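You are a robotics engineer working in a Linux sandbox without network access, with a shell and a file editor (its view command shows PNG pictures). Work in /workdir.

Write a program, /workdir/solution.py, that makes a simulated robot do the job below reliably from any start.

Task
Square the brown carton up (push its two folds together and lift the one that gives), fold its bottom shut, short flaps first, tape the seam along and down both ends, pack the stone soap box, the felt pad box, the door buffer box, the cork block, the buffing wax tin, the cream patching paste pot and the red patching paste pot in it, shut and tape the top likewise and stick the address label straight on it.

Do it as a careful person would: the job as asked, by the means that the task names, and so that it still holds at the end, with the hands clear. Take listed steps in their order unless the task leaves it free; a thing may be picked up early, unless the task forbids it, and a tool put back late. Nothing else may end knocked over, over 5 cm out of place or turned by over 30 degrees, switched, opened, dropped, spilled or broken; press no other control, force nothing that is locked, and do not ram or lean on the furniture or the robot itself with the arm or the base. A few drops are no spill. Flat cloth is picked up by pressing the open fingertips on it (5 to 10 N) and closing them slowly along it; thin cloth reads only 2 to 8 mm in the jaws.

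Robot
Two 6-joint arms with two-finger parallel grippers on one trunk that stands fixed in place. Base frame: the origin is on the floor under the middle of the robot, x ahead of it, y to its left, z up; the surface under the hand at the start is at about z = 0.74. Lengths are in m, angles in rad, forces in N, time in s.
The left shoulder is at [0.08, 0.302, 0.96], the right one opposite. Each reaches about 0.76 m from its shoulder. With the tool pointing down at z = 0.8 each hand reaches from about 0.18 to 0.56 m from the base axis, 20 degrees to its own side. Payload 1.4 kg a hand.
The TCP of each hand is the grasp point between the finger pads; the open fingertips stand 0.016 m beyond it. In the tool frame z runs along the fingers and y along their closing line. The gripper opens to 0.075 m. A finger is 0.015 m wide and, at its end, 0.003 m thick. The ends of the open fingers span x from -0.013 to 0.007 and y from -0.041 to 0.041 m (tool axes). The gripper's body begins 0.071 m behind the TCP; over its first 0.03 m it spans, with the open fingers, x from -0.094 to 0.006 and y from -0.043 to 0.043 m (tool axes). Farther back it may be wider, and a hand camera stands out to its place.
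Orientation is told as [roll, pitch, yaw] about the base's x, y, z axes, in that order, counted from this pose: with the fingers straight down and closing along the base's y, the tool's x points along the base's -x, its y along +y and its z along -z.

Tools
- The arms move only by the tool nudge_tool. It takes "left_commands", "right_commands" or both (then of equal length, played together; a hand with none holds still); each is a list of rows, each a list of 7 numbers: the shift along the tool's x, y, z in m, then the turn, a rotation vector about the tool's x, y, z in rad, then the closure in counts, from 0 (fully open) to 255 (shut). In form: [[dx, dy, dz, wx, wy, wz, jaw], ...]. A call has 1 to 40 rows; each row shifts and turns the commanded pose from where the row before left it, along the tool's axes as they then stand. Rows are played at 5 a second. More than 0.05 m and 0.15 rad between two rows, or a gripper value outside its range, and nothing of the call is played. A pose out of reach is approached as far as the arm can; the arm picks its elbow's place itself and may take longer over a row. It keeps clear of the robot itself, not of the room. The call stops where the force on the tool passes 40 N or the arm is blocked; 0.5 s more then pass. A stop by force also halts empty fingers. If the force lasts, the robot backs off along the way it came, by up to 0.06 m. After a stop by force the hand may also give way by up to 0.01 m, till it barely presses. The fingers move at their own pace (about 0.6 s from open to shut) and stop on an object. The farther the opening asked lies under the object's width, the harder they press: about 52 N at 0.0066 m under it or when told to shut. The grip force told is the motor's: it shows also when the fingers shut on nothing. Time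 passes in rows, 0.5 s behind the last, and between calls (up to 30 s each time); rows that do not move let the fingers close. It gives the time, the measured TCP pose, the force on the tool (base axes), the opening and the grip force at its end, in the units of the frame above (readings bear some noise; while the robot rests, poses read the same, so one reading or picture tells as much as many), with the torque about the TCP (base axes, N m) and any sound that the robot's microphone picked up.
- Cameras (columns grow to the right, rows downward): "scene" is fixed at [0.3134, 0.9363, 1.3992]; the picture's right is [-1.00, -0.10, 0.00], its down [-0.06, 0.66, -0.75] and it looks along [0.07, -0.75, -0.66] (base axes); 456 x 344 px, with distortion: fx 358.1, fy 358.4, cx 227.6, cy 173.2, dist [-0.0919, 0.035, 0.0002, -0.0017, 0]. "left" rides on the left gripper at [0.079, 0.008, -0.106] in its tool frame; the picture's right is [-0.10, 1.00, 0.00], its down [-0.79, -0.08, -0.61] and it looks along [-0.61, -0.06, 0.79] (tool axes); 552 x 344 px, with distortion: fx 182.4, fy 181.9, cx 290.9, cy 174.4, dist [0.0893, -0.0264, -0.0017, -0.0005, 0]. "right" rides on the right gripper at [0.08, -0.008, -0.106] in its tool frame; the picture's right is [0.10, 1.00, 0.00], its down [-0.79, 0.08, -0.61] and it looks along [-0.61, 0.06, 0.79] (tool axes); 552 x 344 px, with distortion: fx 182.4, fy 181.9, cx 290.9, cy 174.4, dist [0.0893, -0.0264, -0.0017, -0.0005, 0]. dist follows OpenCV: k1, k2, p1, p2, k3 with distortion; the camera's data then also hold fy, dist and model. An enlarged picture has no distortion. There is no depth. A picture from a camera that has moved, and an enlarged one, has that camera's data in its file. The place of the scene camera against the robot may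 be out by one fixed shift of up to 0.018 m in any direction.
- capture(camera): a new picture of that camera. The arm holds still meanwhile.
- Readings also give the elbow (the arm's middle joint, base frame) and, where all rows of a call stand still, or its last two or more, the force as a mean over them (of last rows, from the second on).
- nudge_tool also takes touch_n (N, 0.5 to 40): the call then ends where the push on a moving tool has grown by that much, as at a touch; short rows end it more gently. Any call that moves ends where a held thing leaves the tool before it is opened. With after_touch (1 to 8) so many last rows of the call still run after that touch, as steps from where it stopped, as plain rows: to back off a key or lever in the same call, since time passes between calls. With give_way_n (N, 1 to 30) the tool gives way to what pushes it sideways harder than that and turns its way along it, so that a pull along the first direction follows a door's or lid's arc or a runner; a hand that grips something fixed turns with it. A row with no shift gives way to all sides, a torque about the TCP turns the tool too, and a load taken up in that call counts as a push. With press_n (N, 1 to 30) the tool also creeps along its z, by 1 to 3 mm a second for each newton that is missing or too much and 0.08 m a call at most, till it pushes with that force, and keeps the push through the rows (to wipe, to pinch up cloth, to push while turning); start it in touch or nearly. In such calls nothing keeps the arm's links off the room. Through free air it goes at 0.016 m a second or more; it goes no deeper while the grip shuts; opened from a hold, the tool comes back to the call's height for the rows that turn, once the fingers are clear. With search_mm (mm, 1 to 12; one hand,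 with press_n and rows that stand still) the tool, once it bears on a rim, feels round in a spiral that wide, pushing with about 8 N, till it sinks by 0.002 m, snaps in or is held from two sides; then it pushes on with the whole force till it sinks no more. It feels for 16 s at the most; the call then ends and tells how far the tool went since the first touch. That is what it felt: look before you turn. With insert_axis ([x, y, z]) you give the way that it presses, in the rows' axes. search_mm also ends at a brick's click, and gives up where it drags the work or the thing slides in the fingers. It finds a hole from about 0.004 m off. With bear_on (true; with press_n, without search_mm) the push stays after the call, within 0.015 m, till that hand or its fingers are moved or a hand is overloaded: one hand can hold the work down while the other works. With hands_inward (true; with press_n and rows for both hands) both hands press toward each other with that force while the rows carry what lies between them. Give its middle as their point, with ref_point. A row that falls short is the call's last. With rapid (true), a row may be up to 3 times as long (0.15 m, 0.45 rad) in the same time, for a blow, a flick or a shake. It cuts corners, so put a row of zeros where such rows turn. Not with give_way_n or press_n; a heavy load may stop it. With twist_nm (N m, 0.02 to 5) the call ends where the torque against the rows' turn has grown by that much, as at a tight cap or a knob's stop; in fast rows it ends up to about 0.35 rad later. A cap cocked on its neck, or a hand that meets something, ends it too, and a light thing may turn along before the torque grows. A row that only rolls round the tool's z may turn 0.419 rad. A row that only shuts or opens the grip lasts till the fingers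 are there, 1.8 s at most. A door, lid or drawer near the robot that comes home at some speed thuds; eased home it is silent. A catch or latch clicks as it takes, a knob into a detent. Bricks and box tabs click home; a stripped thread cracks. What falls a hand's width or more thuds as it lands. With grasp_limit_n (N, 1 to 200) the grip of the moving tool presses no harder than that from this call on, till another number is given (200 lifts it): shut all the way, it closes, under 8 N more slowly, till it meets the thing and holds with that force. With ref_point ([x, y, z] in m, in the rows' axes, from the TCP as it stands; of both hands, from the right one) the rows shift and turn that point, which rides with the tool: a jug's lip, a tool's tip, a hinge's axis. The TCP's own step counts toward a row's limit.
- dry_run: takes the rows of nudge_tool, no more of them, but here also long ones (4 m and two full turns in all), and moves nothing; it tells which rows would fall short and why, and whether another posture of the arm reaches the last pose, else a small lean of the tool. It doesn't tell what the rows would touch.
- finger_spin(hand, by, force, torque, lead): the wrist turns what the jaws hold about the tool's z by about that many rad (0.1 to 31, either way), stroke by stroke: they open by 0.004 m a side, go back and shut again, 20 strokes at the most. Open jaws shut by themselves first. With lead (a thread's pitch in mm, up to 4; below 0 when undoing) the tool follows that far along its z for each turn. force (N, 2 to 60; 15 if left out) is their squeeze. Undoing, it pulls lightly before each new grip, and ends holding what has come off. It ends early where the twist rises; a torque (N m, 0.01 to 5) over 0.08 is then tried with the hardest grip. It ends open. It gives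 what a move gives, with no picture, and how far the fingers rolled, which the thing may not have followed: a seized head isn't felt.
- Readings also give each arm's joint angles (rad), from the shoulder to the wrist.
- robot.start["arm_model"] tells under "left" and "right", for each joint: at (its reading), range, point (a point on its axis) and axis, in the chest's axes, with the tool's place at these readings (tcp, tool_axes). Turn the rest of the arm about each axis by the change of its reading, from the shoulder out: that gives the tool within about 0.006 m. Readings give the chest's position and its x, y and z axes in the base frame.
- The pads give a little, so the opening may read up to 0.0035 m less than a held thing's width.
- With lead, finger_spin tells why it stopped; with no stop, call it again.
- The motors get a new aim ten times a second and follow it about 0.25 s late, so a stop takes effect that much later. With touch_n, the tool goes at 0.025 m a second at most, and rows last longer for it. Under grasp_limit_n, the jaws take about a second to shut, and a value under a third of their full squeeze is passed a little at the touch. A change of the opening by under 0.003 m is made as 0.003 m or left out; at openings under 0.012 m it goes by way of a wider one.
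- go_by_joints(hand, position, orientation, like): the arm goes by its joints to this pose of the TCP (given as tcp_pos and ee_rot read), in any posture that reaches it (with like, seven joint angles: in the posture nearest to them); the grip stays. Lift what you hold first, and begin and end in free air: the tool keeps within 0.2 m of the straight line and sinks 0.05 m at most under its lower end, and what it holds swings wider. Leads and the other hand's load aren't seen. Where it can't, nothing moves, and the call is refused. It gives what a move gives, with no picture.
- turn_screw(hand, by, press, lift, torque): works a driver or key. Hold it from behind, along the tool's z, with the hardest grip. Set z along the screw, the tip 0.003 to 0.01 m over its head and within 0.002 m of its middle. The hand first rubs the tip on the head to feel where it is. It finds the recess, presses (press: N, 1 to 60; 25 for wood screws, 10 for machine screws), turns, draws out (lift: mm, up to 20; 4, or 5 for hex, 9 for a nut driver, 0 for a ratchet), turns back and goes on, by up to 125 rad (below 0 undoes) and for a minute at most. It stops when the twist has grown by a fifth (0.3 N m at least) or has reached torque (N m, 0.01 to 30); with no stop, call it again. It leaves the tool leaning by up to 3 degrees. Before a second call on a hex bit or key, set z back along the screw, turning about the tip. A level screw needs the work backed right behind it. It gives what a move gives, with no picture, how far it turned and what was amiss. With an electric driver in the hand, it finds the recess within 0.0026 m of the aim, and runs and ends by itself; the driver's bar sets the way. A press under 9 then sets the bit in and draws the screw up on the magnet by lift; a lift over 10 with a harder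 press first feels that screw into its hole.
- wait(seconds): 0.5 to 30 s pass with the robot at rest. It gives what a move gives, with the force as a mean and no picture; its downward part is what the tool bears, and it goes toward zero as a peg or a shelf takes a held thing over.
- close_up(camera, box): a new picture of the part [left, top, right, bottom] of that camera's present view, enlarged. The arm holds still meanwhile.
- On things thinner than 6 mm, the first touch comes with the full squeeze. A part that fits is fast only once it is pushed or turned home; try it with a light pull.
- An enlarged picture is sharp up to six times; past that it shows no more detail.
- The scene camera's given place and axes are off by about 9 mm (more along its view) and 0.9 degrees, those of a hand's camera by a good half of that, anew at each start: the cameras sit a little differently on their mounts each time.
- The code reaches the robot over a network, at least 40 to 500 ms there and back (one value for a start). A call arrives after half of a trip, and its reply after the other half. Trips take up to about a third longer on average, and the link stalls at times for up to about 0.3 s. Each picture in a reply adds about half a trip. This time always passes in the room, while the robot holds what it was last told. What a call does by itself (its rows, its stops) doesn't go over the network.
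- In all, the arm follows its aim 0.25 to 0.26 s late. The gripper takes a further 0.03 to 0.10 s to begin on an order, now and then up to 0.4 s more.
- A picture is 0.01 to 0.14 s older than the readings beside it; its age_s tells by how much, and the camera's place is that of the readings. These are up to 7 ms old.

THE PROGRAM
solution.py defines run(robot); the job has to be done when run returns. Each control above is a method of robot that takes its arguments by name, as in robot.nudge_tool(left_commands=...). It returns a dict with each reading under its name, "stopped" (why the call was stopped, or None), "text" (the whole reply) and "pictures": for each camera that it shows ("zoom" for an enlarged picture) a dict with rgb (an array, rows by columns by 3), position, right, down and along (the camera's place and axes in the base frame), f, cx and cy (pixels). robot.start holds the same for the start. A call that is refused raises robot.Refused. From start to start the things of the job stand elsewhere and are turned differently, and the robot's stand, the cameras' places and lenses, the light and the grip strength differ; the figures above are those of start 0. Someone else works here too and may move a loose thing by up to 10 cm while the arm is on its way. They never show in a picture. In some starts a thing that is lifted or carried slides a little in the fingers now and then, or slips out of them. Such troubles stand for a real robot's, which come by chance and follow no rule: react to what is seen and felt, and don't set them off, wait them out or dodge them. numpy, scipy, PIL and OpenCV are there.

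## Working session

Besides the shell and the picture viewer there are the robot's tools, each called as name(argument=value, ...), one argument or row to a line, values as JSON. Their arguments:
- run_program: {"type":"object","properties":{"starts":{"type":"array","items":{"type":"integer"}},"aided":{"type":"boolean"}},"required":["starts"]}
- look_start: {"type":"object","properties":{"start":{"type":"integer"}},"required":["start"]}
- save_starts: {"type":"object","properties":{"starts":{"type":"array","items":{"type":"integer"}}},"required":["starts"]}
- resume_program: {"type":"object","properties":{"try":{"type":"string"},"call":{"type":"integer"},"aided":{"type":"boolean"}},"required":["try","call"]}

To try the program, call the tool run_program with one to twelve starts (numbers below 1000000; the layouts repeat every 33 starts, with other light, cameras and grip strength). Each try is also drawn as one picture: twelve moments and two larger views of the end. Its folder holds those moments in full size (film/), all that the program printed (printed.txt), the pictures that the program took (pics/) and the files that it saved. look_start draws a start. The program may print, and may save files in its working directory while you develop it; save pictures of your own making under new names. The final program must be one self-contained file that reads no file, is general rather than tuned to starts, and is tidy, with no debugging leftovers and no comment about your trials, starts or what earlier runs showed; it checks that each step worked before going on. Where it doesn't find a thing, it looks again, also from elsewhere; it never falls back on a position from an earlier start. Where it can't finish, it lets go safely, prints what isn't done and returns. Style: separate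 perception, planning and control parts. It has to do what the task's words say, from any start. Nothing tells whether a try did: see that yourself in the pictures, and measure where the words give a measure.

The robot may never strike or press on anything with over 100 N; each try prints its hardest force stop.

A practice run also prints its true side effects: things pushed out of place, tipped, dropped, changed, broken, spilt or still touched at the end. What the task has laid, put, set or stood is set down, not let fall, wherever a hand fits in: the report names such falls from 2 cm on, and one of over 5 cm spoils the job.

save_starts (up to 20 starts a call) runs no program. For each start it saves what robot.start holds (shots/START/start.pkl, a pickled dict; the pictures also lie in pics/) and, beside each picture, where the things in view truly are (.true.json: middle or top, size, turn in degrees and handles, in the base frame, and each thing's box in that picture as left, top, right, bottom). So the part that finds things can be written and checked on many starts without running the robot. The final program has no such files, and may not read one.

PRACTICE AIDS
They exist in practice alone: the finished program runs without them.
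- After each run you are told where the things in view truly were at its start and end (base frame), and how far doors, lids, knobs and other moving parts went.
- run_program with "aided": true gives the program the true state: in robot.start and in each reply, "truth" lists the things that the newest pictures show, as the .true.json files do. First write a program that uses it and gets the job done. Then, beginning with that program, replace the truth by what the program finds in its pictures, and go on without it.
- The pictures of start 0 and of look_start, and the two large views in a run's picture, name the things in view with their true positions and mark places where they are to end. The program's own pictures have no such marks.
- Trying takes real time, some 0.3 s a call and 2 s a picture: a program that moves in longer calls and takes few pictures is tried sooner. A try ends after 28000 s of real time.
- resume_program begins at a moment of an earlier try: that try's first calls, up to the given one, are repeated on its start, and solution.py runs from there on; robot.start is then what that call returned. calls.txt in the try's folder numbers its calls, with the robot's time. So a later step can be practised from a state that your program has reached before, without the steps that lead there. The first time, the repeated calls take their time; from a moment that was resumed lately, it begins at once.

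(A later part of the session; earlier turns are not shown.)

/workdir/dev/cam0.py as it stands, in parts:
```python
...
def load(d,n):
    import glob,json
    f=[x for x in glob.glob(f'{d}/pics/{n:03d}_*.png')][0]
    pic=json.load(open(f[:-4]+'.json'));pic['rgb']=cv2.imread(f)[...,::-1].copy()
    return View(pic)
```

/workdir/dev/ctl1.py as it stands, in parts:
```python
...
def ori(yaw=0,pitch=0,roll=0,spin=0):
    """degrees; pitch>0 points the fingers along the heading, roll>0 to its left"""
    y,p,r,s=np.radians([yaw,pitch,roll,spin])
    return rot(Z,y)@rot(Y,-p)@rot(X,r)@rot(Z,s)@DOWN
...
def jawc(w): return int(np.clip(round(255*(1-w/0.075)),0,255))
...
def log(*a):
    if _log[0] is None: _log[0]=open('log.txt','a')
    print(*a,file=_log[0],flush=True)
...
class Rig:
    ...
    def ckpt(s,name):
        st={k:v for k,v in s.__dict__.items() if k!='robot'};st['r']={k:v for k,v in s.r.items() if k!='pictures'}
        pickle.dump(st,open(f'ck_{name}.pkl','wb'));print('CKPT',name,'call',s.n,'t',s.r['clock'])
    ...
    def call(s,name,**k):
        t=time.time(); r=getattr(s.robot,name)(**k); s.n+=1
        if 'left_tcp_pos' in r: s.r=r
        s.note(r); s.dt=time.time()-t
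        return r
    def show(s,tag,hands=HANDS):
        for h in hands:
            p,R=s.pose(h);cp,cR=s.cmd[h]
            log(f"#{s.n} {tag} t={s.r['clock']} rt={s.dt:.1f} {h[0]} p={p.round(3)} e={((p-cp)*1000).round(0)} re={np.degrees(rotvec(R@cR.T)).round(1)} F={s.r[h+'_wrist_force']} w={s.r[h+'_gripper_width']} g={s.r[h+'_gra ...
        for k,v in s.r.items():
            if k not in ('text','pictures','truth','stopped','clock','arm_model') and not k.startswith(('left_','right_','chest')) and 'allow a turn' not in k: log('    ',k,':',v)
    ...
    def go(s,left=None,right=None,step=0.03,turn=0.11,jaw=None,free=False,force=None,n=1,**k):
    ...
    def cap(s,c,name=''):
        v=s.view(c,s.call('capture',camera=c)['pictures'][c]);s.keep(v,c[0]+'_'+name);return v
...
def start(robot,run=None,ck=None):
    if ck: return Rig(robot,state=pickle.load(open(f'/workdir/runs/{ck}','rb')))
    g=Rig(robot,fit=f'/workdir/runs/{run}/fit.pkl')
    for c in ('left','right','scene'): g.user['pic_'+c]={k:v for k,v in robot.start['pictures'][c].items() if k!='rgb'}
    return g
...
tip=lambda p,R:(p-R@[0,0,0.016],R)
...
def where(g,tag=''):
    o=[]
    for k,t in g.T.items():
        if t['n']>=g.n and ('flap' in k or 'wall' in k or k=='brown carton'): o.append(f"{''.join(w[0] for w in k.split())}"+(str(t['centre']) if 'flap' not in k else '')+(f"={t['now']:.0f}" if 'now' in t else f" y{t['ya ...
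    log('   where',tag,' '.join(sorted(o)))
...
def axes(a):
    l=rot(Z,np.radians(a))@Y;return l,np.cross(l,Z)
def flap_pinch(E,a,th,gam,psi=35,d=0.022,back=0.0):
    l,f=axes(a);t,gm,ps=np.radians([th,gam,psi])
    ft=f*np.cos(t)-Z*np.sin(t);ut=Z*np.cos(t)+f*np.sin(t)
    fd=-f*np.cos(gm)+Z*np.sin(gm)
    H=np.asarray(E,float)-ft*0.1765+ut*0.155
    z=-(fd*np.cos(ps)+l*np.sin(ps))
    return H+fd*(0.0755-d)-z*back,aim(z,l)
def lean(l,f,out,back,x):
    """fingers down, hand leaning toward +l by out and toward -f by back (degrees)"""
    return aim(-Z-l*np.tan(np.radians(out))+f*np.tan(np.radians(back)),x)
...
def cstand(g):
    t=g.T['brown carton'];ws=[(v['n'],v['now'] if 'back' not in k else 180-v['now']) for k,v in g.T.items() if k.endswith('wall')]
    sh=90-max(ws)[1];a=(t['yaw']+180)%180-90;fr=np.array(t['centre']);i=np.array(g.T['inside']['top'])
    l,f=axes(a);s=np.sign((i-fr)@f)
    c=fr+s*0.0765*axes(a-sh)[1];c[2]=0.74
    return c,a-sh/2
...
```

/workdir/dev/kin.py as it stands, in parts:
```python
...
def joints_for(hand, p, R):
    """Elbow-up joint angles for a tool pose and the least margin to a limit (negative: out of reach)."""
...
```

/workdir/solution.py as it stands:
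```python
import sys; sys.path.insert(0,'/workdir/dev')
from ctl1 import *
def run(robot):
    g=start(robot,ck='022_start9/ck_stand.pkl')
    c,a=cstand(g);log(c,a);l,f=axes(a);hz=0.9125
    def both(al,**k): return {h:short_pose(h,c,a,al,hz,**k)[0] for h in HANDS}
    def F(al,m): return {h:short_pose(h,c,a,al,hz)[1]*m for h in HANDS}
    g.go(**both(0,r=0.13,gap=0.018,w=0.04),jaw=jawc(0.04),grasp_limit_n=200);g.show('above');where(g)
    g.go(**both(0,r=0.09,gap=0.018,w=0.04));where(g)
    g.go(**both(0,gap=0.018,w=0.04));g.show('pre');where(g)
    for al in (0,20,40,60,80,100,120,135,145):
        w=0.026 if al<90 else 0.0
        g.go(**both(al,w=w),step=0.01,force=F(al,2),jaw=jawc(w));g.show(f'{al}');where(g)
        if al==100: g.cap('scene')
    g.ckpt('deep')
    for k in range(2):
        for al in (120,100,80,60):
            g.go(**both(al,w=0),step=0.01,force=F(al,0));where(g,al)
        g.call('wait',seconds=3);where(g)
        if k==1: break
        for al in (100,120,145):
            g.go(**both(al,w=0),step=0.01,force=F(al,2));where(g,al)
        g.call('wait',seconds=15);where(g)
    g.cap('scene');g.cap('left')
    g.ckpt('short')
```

```bash
cd /workdir; cat dev/kin.py; cat dev/cam0.py; cat dev/mos.py; cat dev/search_gun.py
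```

```text
import numpy as np
from scipy.spatial.transform import Rotation as Rot

X, Y, Z = np.eye(3)
DOWN = np.diag([-1.0, 1.0, -1.0])
SIDE = {'left': 1.0, 'right': -1.0}
LIMITS = np.array([[-2.583, 3.019], [-1.535, 2.059], [0.035, 3.054], [-1.535, 1.535], [0.035, 3.106], [-2.059, 2.059]])
UPPER, FORE, FORE_RISE = 0.264, float(np.hypot(0.245, 0.06)), float(np.arctan2(0.06, 0.245))
WRIST, HAND = 0.074, np.array([0.044, 0.0, 0.1663])


def rot(axis, angle):
    return Rot.from_rotvec(np.asarray(axis, float) * angle).as_matrix()


def rotvec(R):
    return Rot.from_matrix(R).as_rotvec()


def unit(v):
    v = np.asarray(v, float)
    return v / np.linalg.norm(v)


def wrap(a):
    return (a + np.pi) % (2 * np.pi) - np.pi


def from_rpy(rpy):
    return Rot.from_euler('xyz', rpy).as_matrix() @ DOWN


def to_rpy(R):
    return Rot.from_matrix(R @ DOWN).as_euler('xyz')


def arm_chain(hand, q):
    """Shoulder, elbow, wrist, wrist centre, TCP, tool axes and the joints' axes."""
    s = SIDE[hand]
    R0 = rot(Z, -s * q[0])
    shoulder = np.array([0.06, 0.3 * s, 0.96]) + R0 @ [0.02, 0, 0]
    R1 = R0 @ rot(Y, q[1])
    elbow = shoulder + R1 @ [0, 0, UPPER]
    R2 = R1 @ rot(Y, q[2] - np.pi / 2)
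    wrist = elbow + R2 @ [0.245, 0, 0.06]
    R3 = R2 @ rot(Y, q[3])
    centre = wrist + R3 @ [WRIST, 0, 0]
    R4 = R3 @ rot(Z, s * (q[4] - np.pi / 2))
    R = R4 @ rot(X, -s * q[5]) @ np.array([[0, 0, 1.0], [0, 1, 0], [-1, 0, 0]])
    axes = np.array([-s * Z, R0[:, 1], R0[:, 1], R0[:, 1], s * R3[:, 2], -s * R4[:, 0]])
    return shoulder, elbow, wrist, centre, centre + R @ HAND, R, axes


def joints_for(hand, p, R):
    """Elbow-up joint angles for a tool pose and the least margin to a limit (negative: out of reach)."""
    s = SIDE[hand]
    c = p - R @ HAND - np.array([0.06, 0.3 * s, 0.96])
    yaw = np.arctan2(c[1], c[0])
    L = rot(Z, -yaw) @ R
    z = L[:, 2]
    swing = np.arcsin(np.clip(z[1], -1, 1))
    pitch = np.arctan2(-z[2], z[0])
    if pitch < -np.pi / 2:
        pitch += 2 * np.pi
    M = (rot(Y, pitch) @ rot(Z, swing)).T @ L
    roll = np.arctan2(M[2, 1], M[1, 1])
    r = np.hypot(c[0], c[1]) - 0.02 - WRIST * np.cos(pitch)
    h = c[2] + WRIST * np.sin(pitch)
    d = np.hypot(r, h)
    slack = UPPER + FORE - d
    d = np.clip(d, 0.03, UPPER + FORE - 1e-6)
    q1 = np.arctan2(r, h) - np.arccos((UPPER ** 2 + d * d - FORE ** 2) / (2 * UPPER * d))
    q2 = np.pi - np.arccos((UPPER ** 2 + FORE ** 2 - d * d) / (2 * UPPER * FORE)) + FORE_RISE
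    q = np.array([-s * yaw, q1, q2, pitch - q1 - q2 + np.pi / 2, np.pi / 2 + s * swing, -s * roll])
    margin = min(np.min(q - LIMITS[:, 0]), np.min(LIMITS[:, 1] - q), slack * 10)
    return q, margin


def gravity_torques(hand, q):
    """Rough weight moment about each joint (N m), which bends the arm a little."""
    shoulder, elbow, wrist, centre, _, R, axes = arm_chain(hand, q)
    pivots = [shoulder, shoulder, elbow, wrist, centre, centre]
    masses = [(1, 1.47, (shoulder + elbow) / 2), (2, 0.98, (elbow + wrist) / 2), (3, 0.47, (wrist + centre) / 2),
              (4, 0.4, centre + R[:, 2] * 0.02), (5, 0.7, centre + R @ [0.01, 0, 0.09])]
    out = np.zeros(6)
    for j in range(1, 6):
        arm = sum(m * (c - pivots[j]) for k, m, c in masses if k >= j)
        out[j] = 9.81 * (arm[0] * axes[j][1] - arm[1] * axes[j][0])
    return out
import cv2, numpy as np
from kin import *
class View:
    def __init__(s,pic):
        s.rgb=pic.get('rgb'); s.p=np.array(pic['position'],float)
        R=np.array([pic['right'],pic['down'],pic['along']],float).T
        u,_,v=np.linalg.svd(R); s.R=u@v
        s.K=np.array([[pic['f'],0,pic['cx']],[0,pic.get('fy',pic['f']),pic['cy']],[0,0,1.]])
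        s.D=np.array(pic.get('dist',np.zeros(5)),float)
    def project(s,P,p=None,R=None):
        p=s.p if p is None else p; R=s.R if R is None else R
        c=(np.asarray(P,float)-p)@R
        z=np.maximum(c[...,2],1e-4);x=c[...,0]/z;y=c[...,1]/z
        r2=np.minimum(x*x+y*y,3.6);k1,k2,p1,p2,k3=s.D
        g=1+r2*(k1+r2*(k2+r2*k3))
        u=x*g+2*p1*x*y+p2*(r2+2*x*x);v=y*g+p1*(r2+2*y*y)+2*p2*x*y
        return np.stack([s.K[0,0]*u+s.K[0,2],s.K[1,1]*v+s.K[1,2]],-1)
    def local(s,uv):
        uv=np.asarray(uv,float).reshape(-1,1,2)
        n=cv2.undistortPointsIter(uv,s.K,s.D,None,None,(3,30,1e-8)).reshape(-1,2)
        return np.c_[n,np.ones(len(n))]
    def onplane(s,uv,z):
        d=s.local(uv)@s.R.T
        return s.p+d*((z-s.p[2])/d[:,2])[:,None]
    def ortho(s,z,x0,x1,y0,y1,res,img=None,interp=cv2.INTER_LINEAR):
        """x up, y left"""
        xs=x1-np.arange(int((x1-x0)/res))*res; ys=y1-np.arange(int((y1-y0)/res))*res
        P=np.stack([*np.meshgrid(xs,ys,indexing='ij'),np.full((len(xs),len(ys)),z)],-1)
        uv=s.project(P).astype(np.float32)
        uv[((P-s.p)@s.R[:,2])<0.01]=-10
        return cv2.remap(s.rgb if img is None else img,uv[...,0],uv[...,1],interp)
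def load(d,n):
    import glob,json
    f=[x for x in glob.glob(f'{d}/pics/{n:03d}_*.png')][0]
    pic=json.load(open(f[:-4]+'.json'));pic['rgb']=cv2.imread(f)[...,::-1].copy()
    return View(pic)
import sys,glob,cv2,numpy as np,os
# usage: mos.py rundir cols scale idx...   (idx = prefix of picture file); hand pictures are turned upright
d=sys.argv[1];cols=int(sys.argv[2]);sc=float(sys.argv[3]);ims=[]
fs=[]
for a in sys.argv[4:]:
    if '-' in a and a.replace('-','').isdigit():
        lo,hi=map(int,a.split('-'))
        for i in range(lo,hi+1): fs+=sorted(glob.glob(f'{d}/pics/{i:03d}_*.png'))
    elif a.isdigit(): fs+=sorted(glob.glob(f'{d}/pics/{int(a):03d}_*.png'))
    else: fs+=sorted(glob.glob(f'{d}/{a}'))
for f in fs:
    im=cv2.imread(f)
    im=cv2.resize(im,None,fx=sc,fy=sc,interpolation=cv2.INTER_CUBIC if sc>1 else cv2.INTER_AREA)
    cv2.putText(im,os.path.basename(f)[:-4],(4,16),0,0.5,(255,0,255),1,cv2.LINE_AA);ims.append(im)
H=max(i.shape[0] for i in ims);W=max(i.shape[1] for i in ims)
ims=[cv2.copyMakeBorder(i,0,H-i.shape[0],0,W-i.shape[1],0) for i in ims]
while len(ims)%cols: ims.append(np.zeros_like(ims[0]))
cv2.imwrite('/workdir/tmp/m.png',np.vstack([np.hstack(ims[i:i+cols]) for i in range(0,len(ims),cols)]))
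from ctl1 import *
def gun_pose(c,t,s,z,phi):
    ph=np.radians(phi);u=-Z*np.cos(ph)+t*np.sin(ph);w=-Z*np.sin(ph)-t*np.cos(ph)
    return np.array([c[0],c[1],z])+t*s,np.c_[u,w,np.cross(u,w)]
WP=[(-0.135,-0.05,5),(-0.125,0.012,5),(-0.06,0.012,-15),(0.11,0.012,-35),(0.1215,-0.07,-50),(0.1215,-0.06,-15)]
def score(c,yaw,Rg,top,hand='right',show=False):
    t=rot(Z,np.radians(yaw))@X;m=9
    for s,dz,phi in WP:
        p,R=gun_pose(c,t,s,top+dz,phi)
        q,mm=joints_for(hand,p+R@[-0.192,0.033,0],R@Rg);m=min(m,mm)
        if show: print(np.degrees(q).round(0),round(mm,2),(p+R@[-0.192,0.033,0]).round(2))
        if m<-0.3 and not show: break
    return m
if __name__=='__main__':
  for rev in (0,180):
    for b in (-20,0,10,20,30,40,50):
        Rg=ori(rev,b);out=[]
        for top in (0.914,0.845):
            best=[]
            for x in np.arange(0.36,0.56,0.04):
                for y in np.arange(-0.2,0.21,0.05):
                    for yaw in range(0,360,10):
                        best.append((round(score((x,y),yaw,Rg,top),2),round(x,2),round(y,2),yaw))
            best.sort(reverse=True);out.append([tuple(map(float,v)) for v in best[:2]]+[sum(v[0]>0.1 for v in best)])
        print(rev,b,out,flush=True)
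```

View /workdir/start0/pics/000_scene.png

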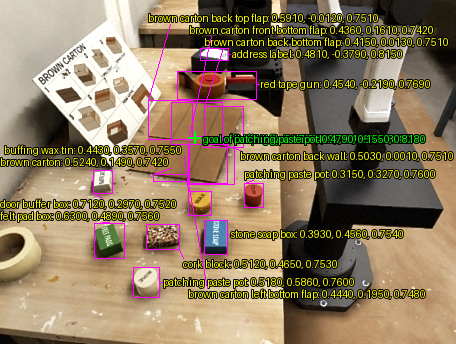

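```bash
cd /workdir; ls runs/026_start9 runs/026_start9/film runs/022_start9 runs/022_start9/v; cat runs/022_start9/solution.py; cat runs/011_start9/solution.py; cat runs/010_start9/solution.py;  cat runs/009_start9/solution.py; cat runs/008_start9/solution.py
```

```text
runs/022_start9:
calls.txt
ck_stand.pkl
film
film.png
log.txt
pics
printed.txt
solution.py
v

runs/022_start9/v:
070_l_.pkl
070_l_.png
080_s_.pkl
080_s_.png
083_s_.pkl
083_s_.png
084_r_.pkl
084_r_.png

runs/026_start9:
calls.txt
ck_deep.pkl
ck_short.pkl
film
film.png
log.txt
pics
printed.txt
solution.py
v

runs/026_start9/film:
00_150s.png
01_159s.png
02_159s.png
03_165s.png
04_175s.png
05_175s.png
06_186s.png
07_186s.png
08_201s.png
09_210s.png
10_210s.png
11_210s.png
import sys; sys.path.insert(0,'/workdir/dev')
from ctl1 import *
def run(robot):
    g=start(robot,ck='011_start9/ck_sq.pkl')
    c=np.array([0.482,0.049,0.74]);a=-2;l,f=axes(a);E0=c+f*0.126;psi=40
    g.go(right=([0.36,-0.25,0.98],ori(20,35,0)),left=([0.36,0.2,1.0],ori(-40,45,0,-30)),jaw=0,grasp_limit_n=200)
    g.go(left=flap_pinch(E0,a,0,20,psi,back=0.07),jaw=jawc(0.06));g.show('pre',['left'])
    g.cap('left')
    g.go(left=flap_pinch(E0,a,0,20,psi),step=0.015);g.show('in',['left']);where(g)
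    g.grip('left',255,grasp_limit_n=30);g.show('pinch',['left']);where(g)
    a1=32;l1,f1=axes(a1);E1=np.array([0.46,0.0,0.74])-f1*0.078
    for th,gm,s,z in ((15,28,0.15,0.004),(30,45,0.4,0.006),(45,60,0.7,0.006),(60,75,0.9,0.005),(75,90,1,0.002),(83,92,1,0),(90,92,1,0)):
        g.go(left=flap_pinch(E0+(E1-E0)*s+Z*z,a+(a1-a)*s,th,gm,psi),step=0.02,turn=0.08);g.show(f'{th}',['left']);where(g)
    g.cap('scene')
    g.grip('left',jawc(0.04));where(g)
    g.go(left=flap_pinch(E1,a1,90,92,psi,back=0.06));where(g)
    g.cap('scene');g.cap('right')
    g.ckpt('stand')
import sys; sys.path.insert(0,'/workdir/dev')
from ctl1 import *
def run(robot):
    g=start(robot,ck='010_start9/ck_130.pkl')
    for h in HANDS: g.bias[h]*=0
    c=np.array([0.477,0.020,0.74]);a=-2;l=rot(Z,np.radians(a))@Y;f=rot(Z,np.radians(a))@X
    RR=ori(a,0,25)
    hinge=c-l*0.11
    def arc(an,dr=0,R=RR):
        an_=np.radians(an);e=-l*np.cos(an_)+Z*np.sin(an_)
        return (hinge+e*(0.15+dr)+Z*0.018+l*0.012,R)
    g.go(left=([0.40,0.33,1.0],ori(-30,20,0)),step=.03)
    for an in (140,148):
        g.go(right=arc(an,-0.005),step=.01);g.show(f'a{an}',['right']);g.carton()
    g.grip('right',0);g.carton('open')
    for i in range(5):
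        g.rel('right',Z*0.03-l*0.01);g.carton(f'up{i}')
    g.call('wait',seconds=5);g.carton('5s')
    g.call('wait',seconds=20);g.carton('25s')
    g.cap('scene');g.cap('left')
    g.ckpt('sq')
import sys; sys.path.insert(0,'/workdir/dev')
from ctl1 import *
def run(robot):
    g=start(robot,ck='009_start9/ck_up.pkl')
    c,a,l,f=frame(g)
    RL=ori(a,0,-25);RR=ori(a,0,25)
    w=0.035
    hinge=c-l*0.11
    p0=g.cmd['right'][0]
    def arc(an,dr=0):
        an_=np.radians(an);e=-l*np.cos(an_)+Z*np.sin(an_)
        return (hinge+e*(0.15+dr)+Z*0.018+l*0.012,RR)
    g.call('wait',seconds=15);g.carton('held')
    for an in (75,60,45,30):
        g.go(right=arc(an,0.005),step=.01);g.show(f'a{an}',['right']);g.carton()
    for an in (45,60,75,90):
        g.go(right=arc(an,-0.008),step=.01);g.show(f'a{an}',['right']);g.carton()
    g.go(left=([0.42,0.3,0.92],ori(-20,10,-45)),step=.02);g.show('left away');g.carton()
    for an in (100,110,120,130):
        g.go(right=arc(an,-0.012),step=.01);g.show(f'a{an}',['right']);g.carton()
    g.cap('left');g.cap('scene')
    g.ckpt('130')
    for an in (120,105,90,75,60):
        g.go(right=arc(an,0.004),step=.01);g.show(f'a{an}',['right']);g.carton()
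    g.cap('left');g.cap('scene')
    g.call('wait',seconds=5);g.carton()
import sys; sys.path.insert(0,'/workdir/dev')
from ctl1 import *
def run(robot):
    g=start(robot,ck='008_start9/ck_down.pkl')
    g.bias['right']*=0
    c,a,l,f=frame(g)
    RL=ori(a,0,-25);RR=ori(a,0,25)
    w=0.035
    tipR=lambda p,R:(p-R@[0,-w/2-.002,0.016],R)
    g.go(right=tipR(c-l*.255+Z*0.0,RR),step=.004);g.show('touch');g.carton()
    g.go(right=tipR(c-l*.225+Z*0.0,RR),step=.004);g.show(f'push');g.carton()
    g.cap('right');g.cap('left')
    c,a,l,f=frame(g)
    hinge=c-l*0.11
    for an in (5,10,15,20,35,50,65,80,90,100):
        an_=np.radians(an)
        g.go(right=tipR(hinge+(-l*np.cos(an_)+Z*np.sin(an_))*0.148+l*np.interp(an,[10,50],[.022,.008]),RR),step=.008);g.show(f'a{an}',['right']);g.carton()
        if an in (20,50,90): g.cap('left');g.cap('scene')
    g.ckpt('up')
    g.rel('right',-l*0.1+Z*.02,step=.01);g.show('away');g.cap('scene');g.carton()
    g.call('wait',seconds=3);g.carton()
import sys; sys.path.insert(0,'/workdir/dev')
from ctl1 import *
def frame(g):
    t=g.T['brown carton'];c=np.array(t['centre']);c[2]=0.74;a=t['yaw']+90
    return c,a,rot(Z,np.radians(a))@Y,rot(Z,np.radians(a))@X
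tip=lambda p,R:(p-R@[0,0,0.016],R)
def run(robot):
    g=start(robot,'005_start9')
    c,a,l,f=frame(g)
    def two(c,a,z):
        l=rot(Z,np.radians(a))@Y
        return dict(left=tip(c+l*.07+Z*z,ori(a,0,-15)),right=tip(c-l*.17+Z*z,ori(a,0,15)))
    g.go(**two(c,a,.08),jaw=255,free=True)
    g.go(**two(c,a,.025),free=True);g.show('near')
    g.go(**two(c,a,0.002),step=.01);g.show('press')
    c2=np.array([0.47,0.015,0.74])
    g.go(**two(c2,0,0.002),step=.01);g.show('drag');g.carton()
    g.go(**two(c2,0,0.06))
    c,a,l,f=frame(g)
    RL=ori(a,0,-25);RR=ori(a,0,25)
    w=0.035
    tipR=lambda p,R:(p-R@[0,-w/2-.002,0.016],R)
    pl=c+l*0.125;pr=c-l*0.275
    g.go(left=tip(pl+Z*.05,RL),right=tipR(pr+Z*.05,RR),jaw={'left':255,'right':jawc(w)},free=True)
    g.go(left=tip(pl+Z*.015,RL),right=tipR(pr+Z*.015,RR),free=True);g.show('near')
    for z in (0.005,0,-0.005):
        g.go(left=tip(pl+Z*z,RL),right=tipR(pr+Z*z,RR));g.show(f'z{z}')
    g.ckpt('down')
    hinge=c-l*0.11
    g.go(left=tip(c+l*.108-Z*.006,RL),right=tipR(c-l*.25+Z*-0.003,RR),step=.004);g.show(f'push');g.carton()
    g.cap('right');g.cap('left')
    for an in (5,10,20,35,50,65,80,90,100):
        an_=np.radians(an)
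        g.go(right=tipR(hinge+(-l*np.cos(an_)+Z*np.sin(an_))*0.138,RR),step=.008);g.show(f'a{an}');g.carton()
        if an in (20,50,90): g.cap('left');g.cap('scene')
    g.ckpt('up')
    g.rel('right',-l*0.1+Z*.02,step=.01);g.show('away');g.cap('scene');g.carton()
    g.call('wait',seconds=3);g.carton()
```

View /workdir/runs/026_start9/film.png

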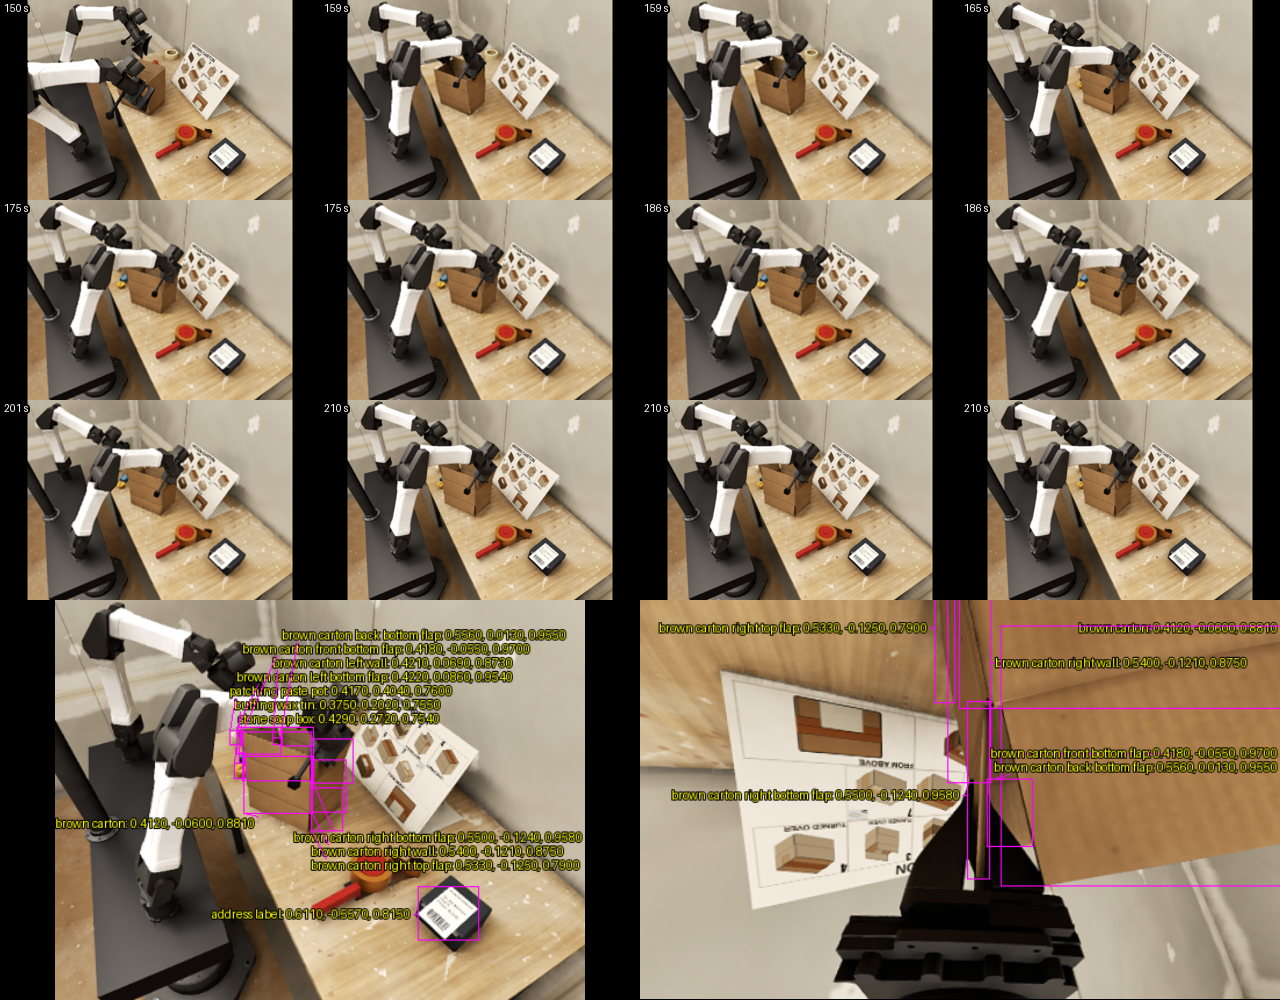

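```bash
cd /workdir; grep -v '^#' runs/026_start9/log.txt | head -40; cat shots/9/pics/000_scene.true.json | python3 -c "
import json,sys
d=json.load(sys.stdin)
for t in (d if isinstance(d,list) else d.get('things',d)): print(t)
" | cut -c1-420
```

```text
[ 0.4496 -0.0062  0.74  ] 30.450000000000003
   where  bbf=-0 bc[0.382, -0.042, 0.866] y-57.0 t90 btf=0 bw[0.517, 0.031, 0.866]=95 fbf=0 ftf=1 lbf=1 rbf=0 rtf=0 rw[0.511, -0.099, 0.866]=85
   where  bbf=-0 bc[0.382, -0.042, 0.866] y-57.0 t90 btf=0 bw[0.517, 0.031, 0.866]=95 fbf=0 ftf=1 lbf=1 rbf=0 rtf=0 rw[0.511, -0.099, 0.866]=85
   where  bbf=-0 bc[0.382, -0.042, 0.866] y-57.0 t90 btf=0 bw[0.517, 0.031, 0.866]=95 fbf=0 ftf=1 lbf=1 rbf=0 rtf=0 rw[0.511, -0.099, 0.866]=85
   where  bbf=-0 bc[0.381, -0.041, 0.866] y-57.0 t90 btf=0 bw[0.517, 0.031, 0.866]=95 fbf=0 ftf=1 lbf=2 rbf=1 rtf=0 rw[0.51, -0.098, 0.866]=85
   where  bbf=-0 bc[0.381, -0.041, 0.866] y-57.0 t90 btf=0 bw[0.517, 0.031, 0.867]=95 fbf=0 ftf=1 lbf=11 rbf=7 rtf=0 rw[0.51, -0.098, 0.867]=85
   where  bbf=-0 bc[0.379, -0.035, 0.866] y-57.0 t90 btf=1 bw[0.521, 0.023, 0.866]=101 fbf=-0 ftf=1 lbf=16 rbf=13 rtf=0 rw[0.511, -0.1, 0.866]=79
   where  bbf=-0 bc[0.386, -0.034, 0.866] y-57.0 t90 btf=4 bw[0.528, 0.025, 0.866]=101 fbf=-2 ftf=-2 lbf=21 rbf=13 rtf=0 rw[0.518, -0.098, 0.866]=79
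   where  bbf=-0 bc[0.393, -0.03, 0.866] y-57.0 t90 btf=10 bw[0.535, 0.029, 0.865]=101 fbf=-2 ftf=-9 lbf=19 rbf=12 rtf=0 rw[0.525, -0.094, 0.866]=79
   where  bbf=-0 bc[0.411, -0.036, 0.865] y-56.0 t91 btf=19 bw[0.547, 0.036, 0.862]=96 fbf=-2 ftf=-12 lbf=7 rbf=-16 rtf=1 rw[0.541, -0.093, 0.864]=84
   where  bbf=-0 bc[0.428, -0.046, 0.865] y-55.0 t91 btf=19 bw[0.56, 0.032, 0.862]=95 fbf=-2 ftf=-10 lbf=2 lw[0.43, 0.085, 0.864]=85 rbf=-16 rtf=1 rw[0.558, -0.098, 0.864]=85
  STOPPED stopped in row 2 (left hand): the force on the tool passed its limit at 43 N (the readings are from after the stop); the commanded pose is now the measured one
     stops so far : 1, the hardest at 43 N
     stopped in row 2 (left hand) : the force on the tool passed its limit at 43 N (the readings are from after the stop); the commanded pose is now the measured one
   where  bbf=-0 bc[0.435, -0.053, 0.866] y-55.0 t91 btf=17 bw[0.568, 0.024, 0.863]=95 fbf=-2 ftf=-2 lbf=-12 lw[0.437, 0.077, 0.865]=85 rbf=-16 rtf=1 rw[0.566, -0.106, 0.865]=85
  STOPPED stopped in row 11 (left hand): the force on the tool passed its limit at 41 N (the readings are from after the stop); the commanded pose is now the measured one
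     stops so far : 2, the hardest at 43 N
     stopped in row 11 (left hand) : the force on the tool passed its limit at 41 N (the readings are from after the stop); the commanded pose is now the measured one
   where  bbf=-0 bc[0.452, -0.061, 0.866] y-55.0 t91 btf=18 bw[0.586, 0.015, 0.862]=96 fbf=-2 ftf=-2 lbf=-34 lw[0.454, 0.068, 0.864]=84 rbf=-13 rtf=1 rw[0.584, -0.114, 0.864]=84
   where 120 bbf=-0 bc[0.452, -0.06, 0.866] y-55.0 t92 btf=19 bw[0.586, 0.014, 0.862]=97 fbf=-2 ftf=-2 lbf=-31 lw[0.455, 0.069, 0.864]=84 rbf=-12 rtf=0 rw[0.584, -0.114, 0.864]=83
   where 100 bbf=-0 bc[0.449, -0.061, 0.866] y-55.0 t91 btf=17 bw[0.584, 0.012, 0.863]=97 fbf=-1 ftf=0 lbf=-28 lw[0.452, 0.067, 0.865]=83 rbf=-10 rtf=0 rw[0.58, -0.117, 0.865]=83
   where 80 bbf=-0 bc[0.437, -0.062, 0.869] y-55.0 t91 btf=8 bw[0.575, 0.006, 0.866]=99 fbf=-1 ftf=0 lbf=-26 lw[0.442, 0.064, 0.867]=81 rbf=-11 rtf=0 rw[0.57, -0.12, 0.867]=81
   where 60 bbf=-0 bc[0.416, -0.06, 0.878] y-56.0 t94 btf=0 bw[0.555, 0.005, 0.867]=99 fbf=-1 ftf=0 lbf=-20 lw[0.424, 0.066, 0.871]=81 rbf=-12 rtf=0 rw[0.547, -0.121, 0.874]=81
   where  bbf=-0 bc[0.416, -0.06, 0.878] y-56.0 t94 btf=0 bw[0.555, 0.005, 0.867]=99 fbf=-1 ftf=0 lbf=-20 lw[0.424, 0.066, 0.871]=81 rbf=-12 rtf=0 rw[0.547, -0.121, 0.874]=81
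   where 100 bbf=-0 bc[0.432, -0.053, 0.866] y-57.0 t91 btf=18 bw[0.57, 0.013, 0.862]=98 fbf=-1 ftf=-4 lbf=-26 lw[0.44, 0.074, 0.864]=82 rbf=-11 rtf=0 rw[0.562, -0.113, 0.864]=82
   where 120 bbf=-0 bc[0.441, -0.063, 0.866] y-56.0 t92 btf=19 bw[0.575, 0.011, 0.862]=95 fbf=-1 ftf=-2 lbf=-30 lw[0.446, 0.067, 0.864]=85 rbf=-11 rtf=1 rw[0.571, -0.119, 0.864]=85
   where 145 bbf=-0 bc[0.446, -0.066, 0.866] y-57.0 t91 btf=19 bw[0.58, 0.01, 0.862]=94 fbf=-1 ftf=-4 lbf=-35 lw[0.452, 0.065, 0.864]=86 rbf=-15 rtf=1 rw[0.574, -0.122, 0.864]=86
   where  bbf=-0 bc[0.447, -0.066, 0.866] y-57.0 t91 btf=19 bw[0.581, 0.009, 0.862]=94 fbf=-1 ftf=-5 lbf=-36 lw[0.453, 0.065, 0.864]=86 rbf=-16 rtf=1 rw[0.575, -0.122, 0.864]=86
   where 120 bbf=-0 bc[0.448, -0.066, 0.866] y-57.0 t91 btf=19 bw[0.582, 0.009, 0.862]=94 fbf=-1 ftf=-6 lbf=-31 lw[0.455, 0.066, 0.864]=86 rbf=-14 rtf=1 rw[0.575, -0.123, 0.864]=86
   where 100 bbf=-0 bc[0.443, -0.065, 0.866] y-58.0 t91 btf=17 bw[0.579, 0.005, 0.863]=95 fbf=-1 ftf=-4 lbf=-29 lw[0.451, 0.064, 0.865]=85 rbf=-12 rtf=1 rw[0.571, -0.124, 0.865]=85
   where 80 bbf=-0 bc[0.435, -0.065, 0.87] y-57.0 t92 btf=10 bw[0.574, 0.002, 0.865]=97 fbf=-1 ftf=-1 lbf=-27 lw[0.445, 0.063, 0.867]=83 rbf=-14 rtf=1 rw[0.565, -0.126, 0.867]=83
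   where 60 bbf=-0 bc[0.412, -0.059, 0.881] y-58.0 t96 btf=5 bw[0.55, 0.008, 0.866]=96 fbf=-1 ftf=-1 lbf=-20 lw[0.422, 0.069, 0.872]=84 rbf=-14 rtf=1 rw[0.54, -0.121, 0.874]=84
   where  bbf=-0 bc[0.412, -0.06, 0.881] y-58.0 t96 btf=4 bw[0.549, 0.008, 0.866]=96 fbf=-1 ftf=-1 lbf=-20 lw[0.421, 0.069, 0.873]=84 rbf=-14 rtf=1 rw[0.54, -0.121, 0.875]=84
{'name': 'brown carton', 'centre': [0.498, -0.03, 0.742], 'size': [0.22, 0.101, 0.004], 'yaw': -98.0, 'tilt': 0, 'foot_top_z': [0.74, 0.743]}
{'name': 'stone soap box', 'centre': [0.429, 0.272, 0.754], 'size': [0.075, 0.048, 0.028], 'yaw': -140.0, 'tilt': 0, 'foot_top_z': [0.74, 0.768], 'box': [158, 127, 178, 143]}
{'name': 'brown carton inside', 'top': [0.454, -0.024, 0.818], 'size': [0.208, 0.138], 'yaw': -98.0}
{'name': 'felt pad box', 'centre': [0.559, 0.254, 0.756], 'size': [0.062, 0.045, 0.032], 'yaw': 136.0, 'tilt': 0, 'foot_top_z': [0.74, 0.772], 'box': [190, 121, 207, 135]}
{'name': 'door buffer box', 'centre': [0.51, 0.42, 0.752], 'size': [0.055, 0.04, 0.025], 'yaw': 135.0, 'tilt': 0, 'foot_top_z': [0.74, 0.765], 'box': [168, 107, 182, 118]}
{'name': 'cork block', 'centre': [0.682, 0.232, 0.753], 'size': [0.045, 0.07, 0.026], 'yaw': 36.0, 'tilt': 0, 'foot_top_z': [0.74, 0.766], 'box': [217, 117, 235, 130]}
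{'name': 'buffing wax tin', 'centre': [0.374, 0.162, 0.755], 'size': [0.054, 0.054, 0.03], 'yaw': 38.0, 'tilt': 0, 'foot_top_z': [0.74, 0.77], 'box': [156, 146, 171, 159]}
{'name': 'patching paste pot', 'centre': [0.417, 0.404, 0.76], 'size': [0.046, 0.046, 0.04], 'yaw': 57.0, 'tilt': 0, 'foot_top_z': [0.74, 0.78], 'box': [151, 117, 162, 124]}
{'name': 'patching paste pot', 'centre': [0.702, 0.341, 0.76], 'size': [0.046, 0.046, 0.04], 'yaw': -101.0, 'tilt': 0, 'foot_top_z': [0.74, 0.78], 'box': [215, 104, 225, 116]}
{'name': 'address label', 'centre': [0.611, -0.557, 0.815], 'size': [0.076, 0.114, 0.0], 'yaw': -79.0, 'tilt': 0, 'foot_top_z': [0.814, 0.816], 'box': [312, 246, 364, 292]}
{'name': 'brown carton front bottom flap', 'centre': [0.41, -0.018, 0.742], 'handles': [[0.386, 0.022, 0.742]], 'moves': 'turns', 'axis': [0.14, 0.99, 0.0], 'pivot': [0.448, -0.023, 0.742], 'now': 0.0, 'shut_open': [90.0, 0.0], 'box': [173, 164, 201, 205]}
{'name': 'brown carton back bottom flap', 'centre': [0.389, -0.166, 0.751], 'handles': [[0.355, -0.198, 0.751]], 'moves': 'turns', 'axis': [-0.14, -0.99, 0.0], 'pivot': [0.427, -0.172, 0.751], 'now': 0.0, 'shut_open': [90.0, 0.0], 'box': [181, 184, 221, 239]}
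{'name': 'brown carton left bottom flap', 'centre': [0.419, 0.016, 0.748], 'handles': [[0.386, -0.003, 0.749]], 'moves': 'turns', 'axis': [-0.14, -0.99, 0.03], 'pivot': [0.457, 0.011, 0.748], 'now': 0.0, 'shut_open': [90.0, 0.0], 'box': [174, 159, 203, 189]}
{'name': 'brown carton back wall', 'centre': [0.477, -0.179, 0.751], 'moves': 'turns', 'axis': [-0.99, 0.14, 0.0], 'pivot': [0.462, -0.288, 0.749], 'now': 178.0, 'shut_open': [90.0, 0.0], 'box': [202, 178, 253, 233]}
{'name': 'brown carton left wall', 'centre': [0.503, 0.005, 0.748], 'moves': 'turns', 'axis': [-0.99, 0.14, 0.0], 'pivot': [0.493, -0.07, 0.749], 'now': 2.0, 'shut_open': [90.0, 0.0], 'box': [194, 153, 228, 184]}
{'name': 'brown carton right wall', 'centre': [0.472, -0.214, 0.744], 'moves': 'turns', 'axis': [-0.99, 0.14, 0.0], 'pivot': [0.483, -0.139, 0.743], 'now': 2.0, 'shut_open': [90.0, 0.0], 'box': [223, 225, 252, 233]}
```

```bash
cd /workdir/dev; cat > t3.py <<'EOF'
from ctl1 import *
c=np.array([0.482,0.049,0.74]);a=-2;l,f=axes(a);E0=c+f*0.126
for psi in (30,40,50):
  for gm in (0,5,10,20):
    o=[]
    for back in (0.06,0):
        p,R=flap_pinch(E0,a,0,gm,psi,back=back);q,m=joints_for('left',p,R);cam=p+R@[0.088,0,-0.124]
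        o.append((round(m,2),cam.round(2).tolist(),(p-R@HAND).round(2).tolist()))
    print(psi,gm,o)
def sp(s,c,a,al,hz,r,side,back,df):
    l,f=axes(a);t=np.radians(al)
    e=Z*np.cos(t)-s*l*np.sin(t);n=Z*np.sin(t)+s*l*np.cos(t)
    p=np.array([c[0],c[1],hz])+s*l*0.112+e*r+n*0.003+f*df
    return tip(p,lean(l,f,side,back,-l))
for a in (0,15,30):
 for c in ((0.45,0),(0.45,-0.04),(0.42,-0.02)):
  for hz in (0.9125,0.8405):
   o=[]
   for s in (1,-1):
    for al,r in ((0,0.1),(0,0.055),(45,.055),(90,.055),(135,.055)):
        for back in range(0,60,3):
            p,R=sp(s,c,a,al,hz,r,-15,back,0.01)
            if joints_for('right',p,R)[1]>0.1: break
        o.append(back)
   print(a,c,hz,o)
EOF
python3 t3.py
```

```text
30 0 [(np.float64(-0.71), [0.27, 0.22, 0.9], [0.16, 0.14, 0.9]), (np.float64(-0.41), [0.32, 0.19, 0.9], [0.21, 0.1, 0.9])]
30 5 [(np.float64(-0.43), [0.27, 0.22, 0.91], [0.16, 0.14, 0.92]), (np.float64(-0.2), [0.32, 0.19, 0.91], [0.21, 0.1, 0.91])]
30 10 [(np.float64(-0.07), [0.27, 0.22, 0.92], [0.17, 0.14, 0.94]), (np.float64(0.03), [0.32, 0.19, 0.92], [0.22, 0.1, 0.93])]
30 20 [(np.float64(0.16), [0.28, 0.22, 0.95], [0.18, 0.13, 0.99]), (np.float64(0.35), [0.33, 0.19, 0.93], [0.23, 0.1, 0.97])]
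40 0 [(np.float64(-0.85), [0.3, 0.24, 0.9], [0.18, 0.17, 0.9]), (np.float64(-0.47), [0.34, 0.2, 0.9], [0.23, 0.13, 0.9])]
40 5 [(np.float64(-0.59), [0.3, 0.24, 0.91], [0.18, 0.17, 0.92]), (np.float64(-0.28), [0.35, 0.2, 0.9], [0.23, 0.13, 0.91])]
40 10 [(np.float64(-0.24), [0.3, 0.24, 0.92], [0.18, 0.17, 0.94]), (np.float64(-0.06), [0.35, 0.2, 0.91], [0.23, 0.13, 0.93])]
40 20 [(np.float64(0.08), [0.31, 0.24, 0.94], [0.2, 0.17, 0.98]), (np.float64(0.28), [0.35, 0.2, 0.93], [0.24, 0.13, 0.97])]
50 0 [(np.float64(-0.88), [0.33, 0.25, 0.9], [0.2, 0.2, 0.9]), (np.float64(-0.5), [0.37, 0.2, 0.9], [0.24, 0.16, 0.9])]
50 5 [(np.float64(-0.64), [0.33, 0.25, 0.9], [0.2, 0.2, 0.92]), (np.float64(-0.32), [0.37, 0.2, 0.9], [0.24, 0.16, 0.91])]
50 10 [(np.float64(-0.32), [0.34, 0.25, 0.91], [0.21, 0.2, 0.94]), (np.float64(-0.12), [0.37, 0.2, 0.91], [0.24, 0.16, 0.93])]
50 20 [(np.float64(0.05), [0.34, 0.25, 0.93], [0.22, 0.2, 0.97]), (np.float64(0.26), [0.38, 0.2, 0.92], [0.25, 0.16, 0.96])]
0 (0.45, 0) 0.9125 [45, 36, 24, 15, 12, 9, 3, 3, 0, 0]
0 (0.45, 0) 0.8405 [30, 24, 12, 6, 6, 0, 0, 0, 0, 0]
0 (0.45, -0.04) 0.9125 [33, 24, 15, 6, 3, 9, 3, 0, 0, 0]
0 (0.45, -0.04) 0.8405 [21, 15, 6, 0, 0, 0, 0, 0, 0, 0]
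0 (0.42, -0.02) 0.9125 [33, 24, 12, 3, 0, 6, 0, 0, 0, 0]
0 (0.42, -0.02) 0.8405 [21, 12, 3, 0, 0, 0, 0, 0, 0, 0]
15 (0.45, 0) 0.9125 [30, 24, 18, 9, 9, 15, 9, 6, 3, 0]
15 (0.45, 0) 0.8405 [21, 15, 9, 3, 3, 6, 0, 0, 0, 0]
15 (0.45, -0.04) 0.9125 [24, 18, 9, 3, 3, 15, 9, 6, 0, 0]
15 (0.45, -0.04) 0.8405 [12, 9, 3, 0, 0, 3, 0, 0, 0, 0]
15 (0.42, -0.02) 0.9125 [24, 15, 9, 3, 0, 12, 6, 3, 0, 0]
15 (0.42, -0.02) 0.8405 [12, 6, 0, 0, 0, 0, 0, 0, 0, 0]
30 (0.45, 0) 0.9125 [24, 18, 12, 9, 6, 21, 15, 12, 6, 3]
30 (0.45, 0) 0.8405 [15, 9, 6, 3, 0, 12, 6, 3, 0, 0]
30 (0.45, -0.04) 0.9125 [18, 12, 9, 3, 0, 18, 12, 9, 6, 0]
30 (0.45, -0.04) 0.8405 [9, 3, 0, 0, 0, 9, 6, 3, 0, 0]
30 (0.42, -0.02) 0.9125 [15, 9, 6, 3, 0, 18, 12, 9, 3, 0]
30 (0.42, -0.02) 0.8405 [6, 0, 0, 0, 0, 6, 3, 0, 0, 0]
```

```bash
cd /workdir; cat >> dev/ctl1.py <<'EOF'
def sp(s,c,a,al,hz,r=0.052,gap=0.0,df=0.01):
    l,f=axes(a);t=np.radians(al)
    e=Z*np.cos(t)-s*l*np.sin(t);n=Z*np.sin(t)+s*l*np.cos(t)
    p=np.array([c[0],c[1],hz])+s*l*0.112+e*r+n*(0.006+gap)+f*df
    side=-10 if s>0 else np.interp(al,[0,90,135],[-25,-15,-10])
    for back in range(0,60,2):
        P=tip(p,lean(l,f,side,back,-l))
        if joints_for('right',*P)[1]>0.12: break
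    return P,-n
EOF
cat > solution.py <<'EOF'
import sys; sys.path.insert(0,'/workdir/dev')
from ctl1 import *
def run(robot):
    g=start(robot,ck='011_start9/ck_sq.pkl')
    c=np.array([0.482,0.049,0.74]);a=-2;l,f=axes(a);E0=c+f*0.126;psi=40
    g.go(right=([0.36,-0.25,0.98],ori(20,35,0)),left=([0.36,0.2,1.0],ori(-40,45,0,-30)),jaw=0,grasp_limit_n=200)
    g.go(left=flap_pinch(E0,a,0,20,psi,back=0.07),jaw=jawc(0.06))
    g.go(left=flap_pinch(E0,a,0,20,psi),step=0.015);where(g)
    g.go(left=flap_pinch(E0,a,5,20,psi),jaw=jawc(0.02),n=3);where(g)
    g.go(left=flap_pinch(E0+Z*0.003,a,18,20,psi),jaw=255,n=4,grasp_limit_n=30);g.show('pinch',['left']);where(g)
    a1=30;l1,f1=axes(a1);E1=np.array([0.45,-0.01,0.74])-f1*0.078
    Em=E0+f*((E1-E0)@f)
    for th,E,aa in ((35,E0+(Em-E0)*0.3+Z*.005,a),(55,E0+(Em-E0)*0.75+Z*.01,a),(70,Em+Z*.02,a+8),(85,E1+Z*.015,a1),(90,E1+Z*.008,a1),(90,E1,a1)):
        g.go(left=flap_pinch(E,aa,th,th+2,psi),step=0.02,turn=0.08);g.show(f'{th}',['left']);where(g)
    g.go(left=flap_pinch(E1,a1,90,92,psi),force={'left':-Z*3});g.show('press',['left']);where(g)
    g.cap('scene');g.ckpt('hold')
    c,a=cstand(g);log(c,a);l,f=axes(a);hz=0.9125
    for s in (1,-1):
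        g.go(right=sp(s,c,a,30,hz,r=0.125)[0],jaw=255,grasp_limit_n=200)
        g.go(right=sp(s,c,a,0,hz,r=0.105,gap=0.02)[0])
        g.go(right=sp(s,c,a,0,hz,gap=0.02)[0]);g.show('pre');where(g)
        for al in (0,20,40,60,80,100,120,140):
            P,n=sp(s,c,a,al,hz)
            g.go(right=P,left=g.cmd['left'],step=0.01,force={'right':n*3,'left':-Z*3-l*(n@l)*2});g.show(f'{al}');where(g)
        g.cap('scene')
        if s==1: g.call('wait',seconds=20);where(g,'20s')
        for al in (110,80,50):
            g.go(right=sp(s,c,a,al,hz)[0],left=g.cmd['left'],step=0.015,force={'right':np.zeros(3),'left':-Z*3});where(g,al)
        g.go(right=sp(s,c,a,45,hz,r=0.13)[0]);where(g)
    g.cap('scene');g.cap('right')
    g.ckpt('short')
EOF
```

```text
(no output)
```

resume_program(
  try="runs/011_start9",
  call=67,
  aided=true,
)

```text
start 9: the program ran to its end; ended at 203 s after 48 calls; force stops 0; side effects: carton back bottom is still touched; picture: runs/027_start9/film.png
truly, at the start (base frame, m): brown carton middle [0.498, -0.03, 0.742], turned -98.0 degrees; stone soap box middle [0.429, 0.272, 0.754], turned -140.0 degrees; brown carton inside top [0.454, -0.024, 0.818], turned -98.0 degrees; felt pad box middle [0.559, 0.254, 0.756], turned 136.0 degrees; door buffer box middle [0.51, 0.42, 0.752], turned 135.0 degrees; cork block middle [0.682, 0.232, 0.753], turned 36.0 degrees; buffing wax tin middle [0.374, 0.162, 0.755], turned 38.0 degrees; patching paste pot middle [0.417, 0.404, 0.76], turned 57.0 degrees; patching paste pot middle [0.702, 0.341, 0.76], turned -101.0 degrees; address label middle [0.611, -0.557, 0.815], turned -79.0 degrees; brown carton front bottom flap middle [0.41, -0.018, 0.742], turned to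 0.0 degrees (shut 90.0, open 0.0); brown carton back bottom flap middle [0.389, -0.166, 0.751], turned to 0.0 degrees (shut 90.0, open 0.0); brown carton left bottom flap middle [0.419, 0.016, 0.748], turned to 0.0 degrees (shut 90.0, open 0.0); brown carton back wall middle [0.477, -0.179, 0.751], turned to 178.0 degrees (shut 90.0, open 0.0); brown carton left wall middle [0.503, 0.005, 0.748], turned to 2.0 degrees (shut 90.0, open 0.0); brown carton right wall middle [0.472, -0.214, 0.744], turned to 2.0 degrees (shut 90.0, open 0.0)
truly, at the end (base frame, m): brown carton middle [0.372, -0.009, 0.869], turned -59.0 degrees; stone soap box middle [0.429, 0.272, 0.754], turned -140.0 degrees; brown carton inside top [0.438, 0.031, 0.912], turned -59.0 degrees; felt pad box middle [0.559, 0.254, 0.756], turned 136.0 degrees; door buffer box middle [0.51, 0.42, 0.752], turned 135.0 degrees; cork block middle [0.682, 0.232, 0.753], turned 36.0 degrees; buffing wax tin middle [0.375, 0.202, 0.755], turned 35.0 degrees; patching paste pot middle [0.417, 0.404, 0.76], turned 57.0 degrees; patching paste pot middle [0.702, 0.341, 0.76], turned -101.0 degrees; address label middle [0.611, -0.557, 0.815], turned -79.0 degrees; brown carton back bottom flap middle [0.523, 0.03, 0.955], turned to -0.6 degrees (shut 90.0, open 0.0); brown carton right bottom flap middle [0.505, -0.084, 0.953], turned to 1.4 degrees (shut 90.0, open 0.0); brown carton front bottom flap middle [0.374, -0.008, 0.958], turned to 0.2 degrees (shut 90.0, open 0.0); brown carton back wall middle [0.521, 0.028, 0.866], turned to 107.7 degrees (shut 90.0, open 0.0); brown carton left bottom flap middle [0.39, 0.105, 0.953], turned to 1.2 degrees (shut 90.0, open 0.0); brown carton right wall middle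 [0.504, -0.086, 0.868], turned to 72.3 degrees (shut 90.0, open 0.0)
truly, parts that move: brown carton front bottom flap turns from 90 (shut) to 0 (open) degrees: 0 at the start, 0 to 0.2 on the way, 0.2 at the end; brown carton back bottom flap turns from 90 (shut) to 0 (open) degrees: 0 at the start, -3.6 to 0 on the way, -0.6 at the end; brown carton left bottom flap turns from 90 (shut) to 0 (open) degrees: 0 at the start, 0 to 1.3 on the way, 1.2 at the end; brown carton back wall turns from 90 (shut) to 0 (open) degrees: 178 at the start, 90.6 to 178 on the way, 107.7 at the end; brown carton left wall turns from 90 (shut) to 0 (open) degrees: 2 at the start, 2 to 89.4 on the way, 86.2 at the end; brown carton right wall turns from 90 (shut) to 0 (open) degrees: 2 at the start, 2 to 89.4 on the way, 72.3 at the end; brown carton back top flap turns from 90 (shut) to 0 (open) degrees: 0 at the start, 0 to 0 on the way, 0 at the end; brown carton right top flap turns from 90 (shut) to 0 (open) degrees: 0 at the start, -0.2 to 0 on the way, -0.2 at the end
CKPT hold call 80 t 146.9
CKPT short call 115 t 202.3
```

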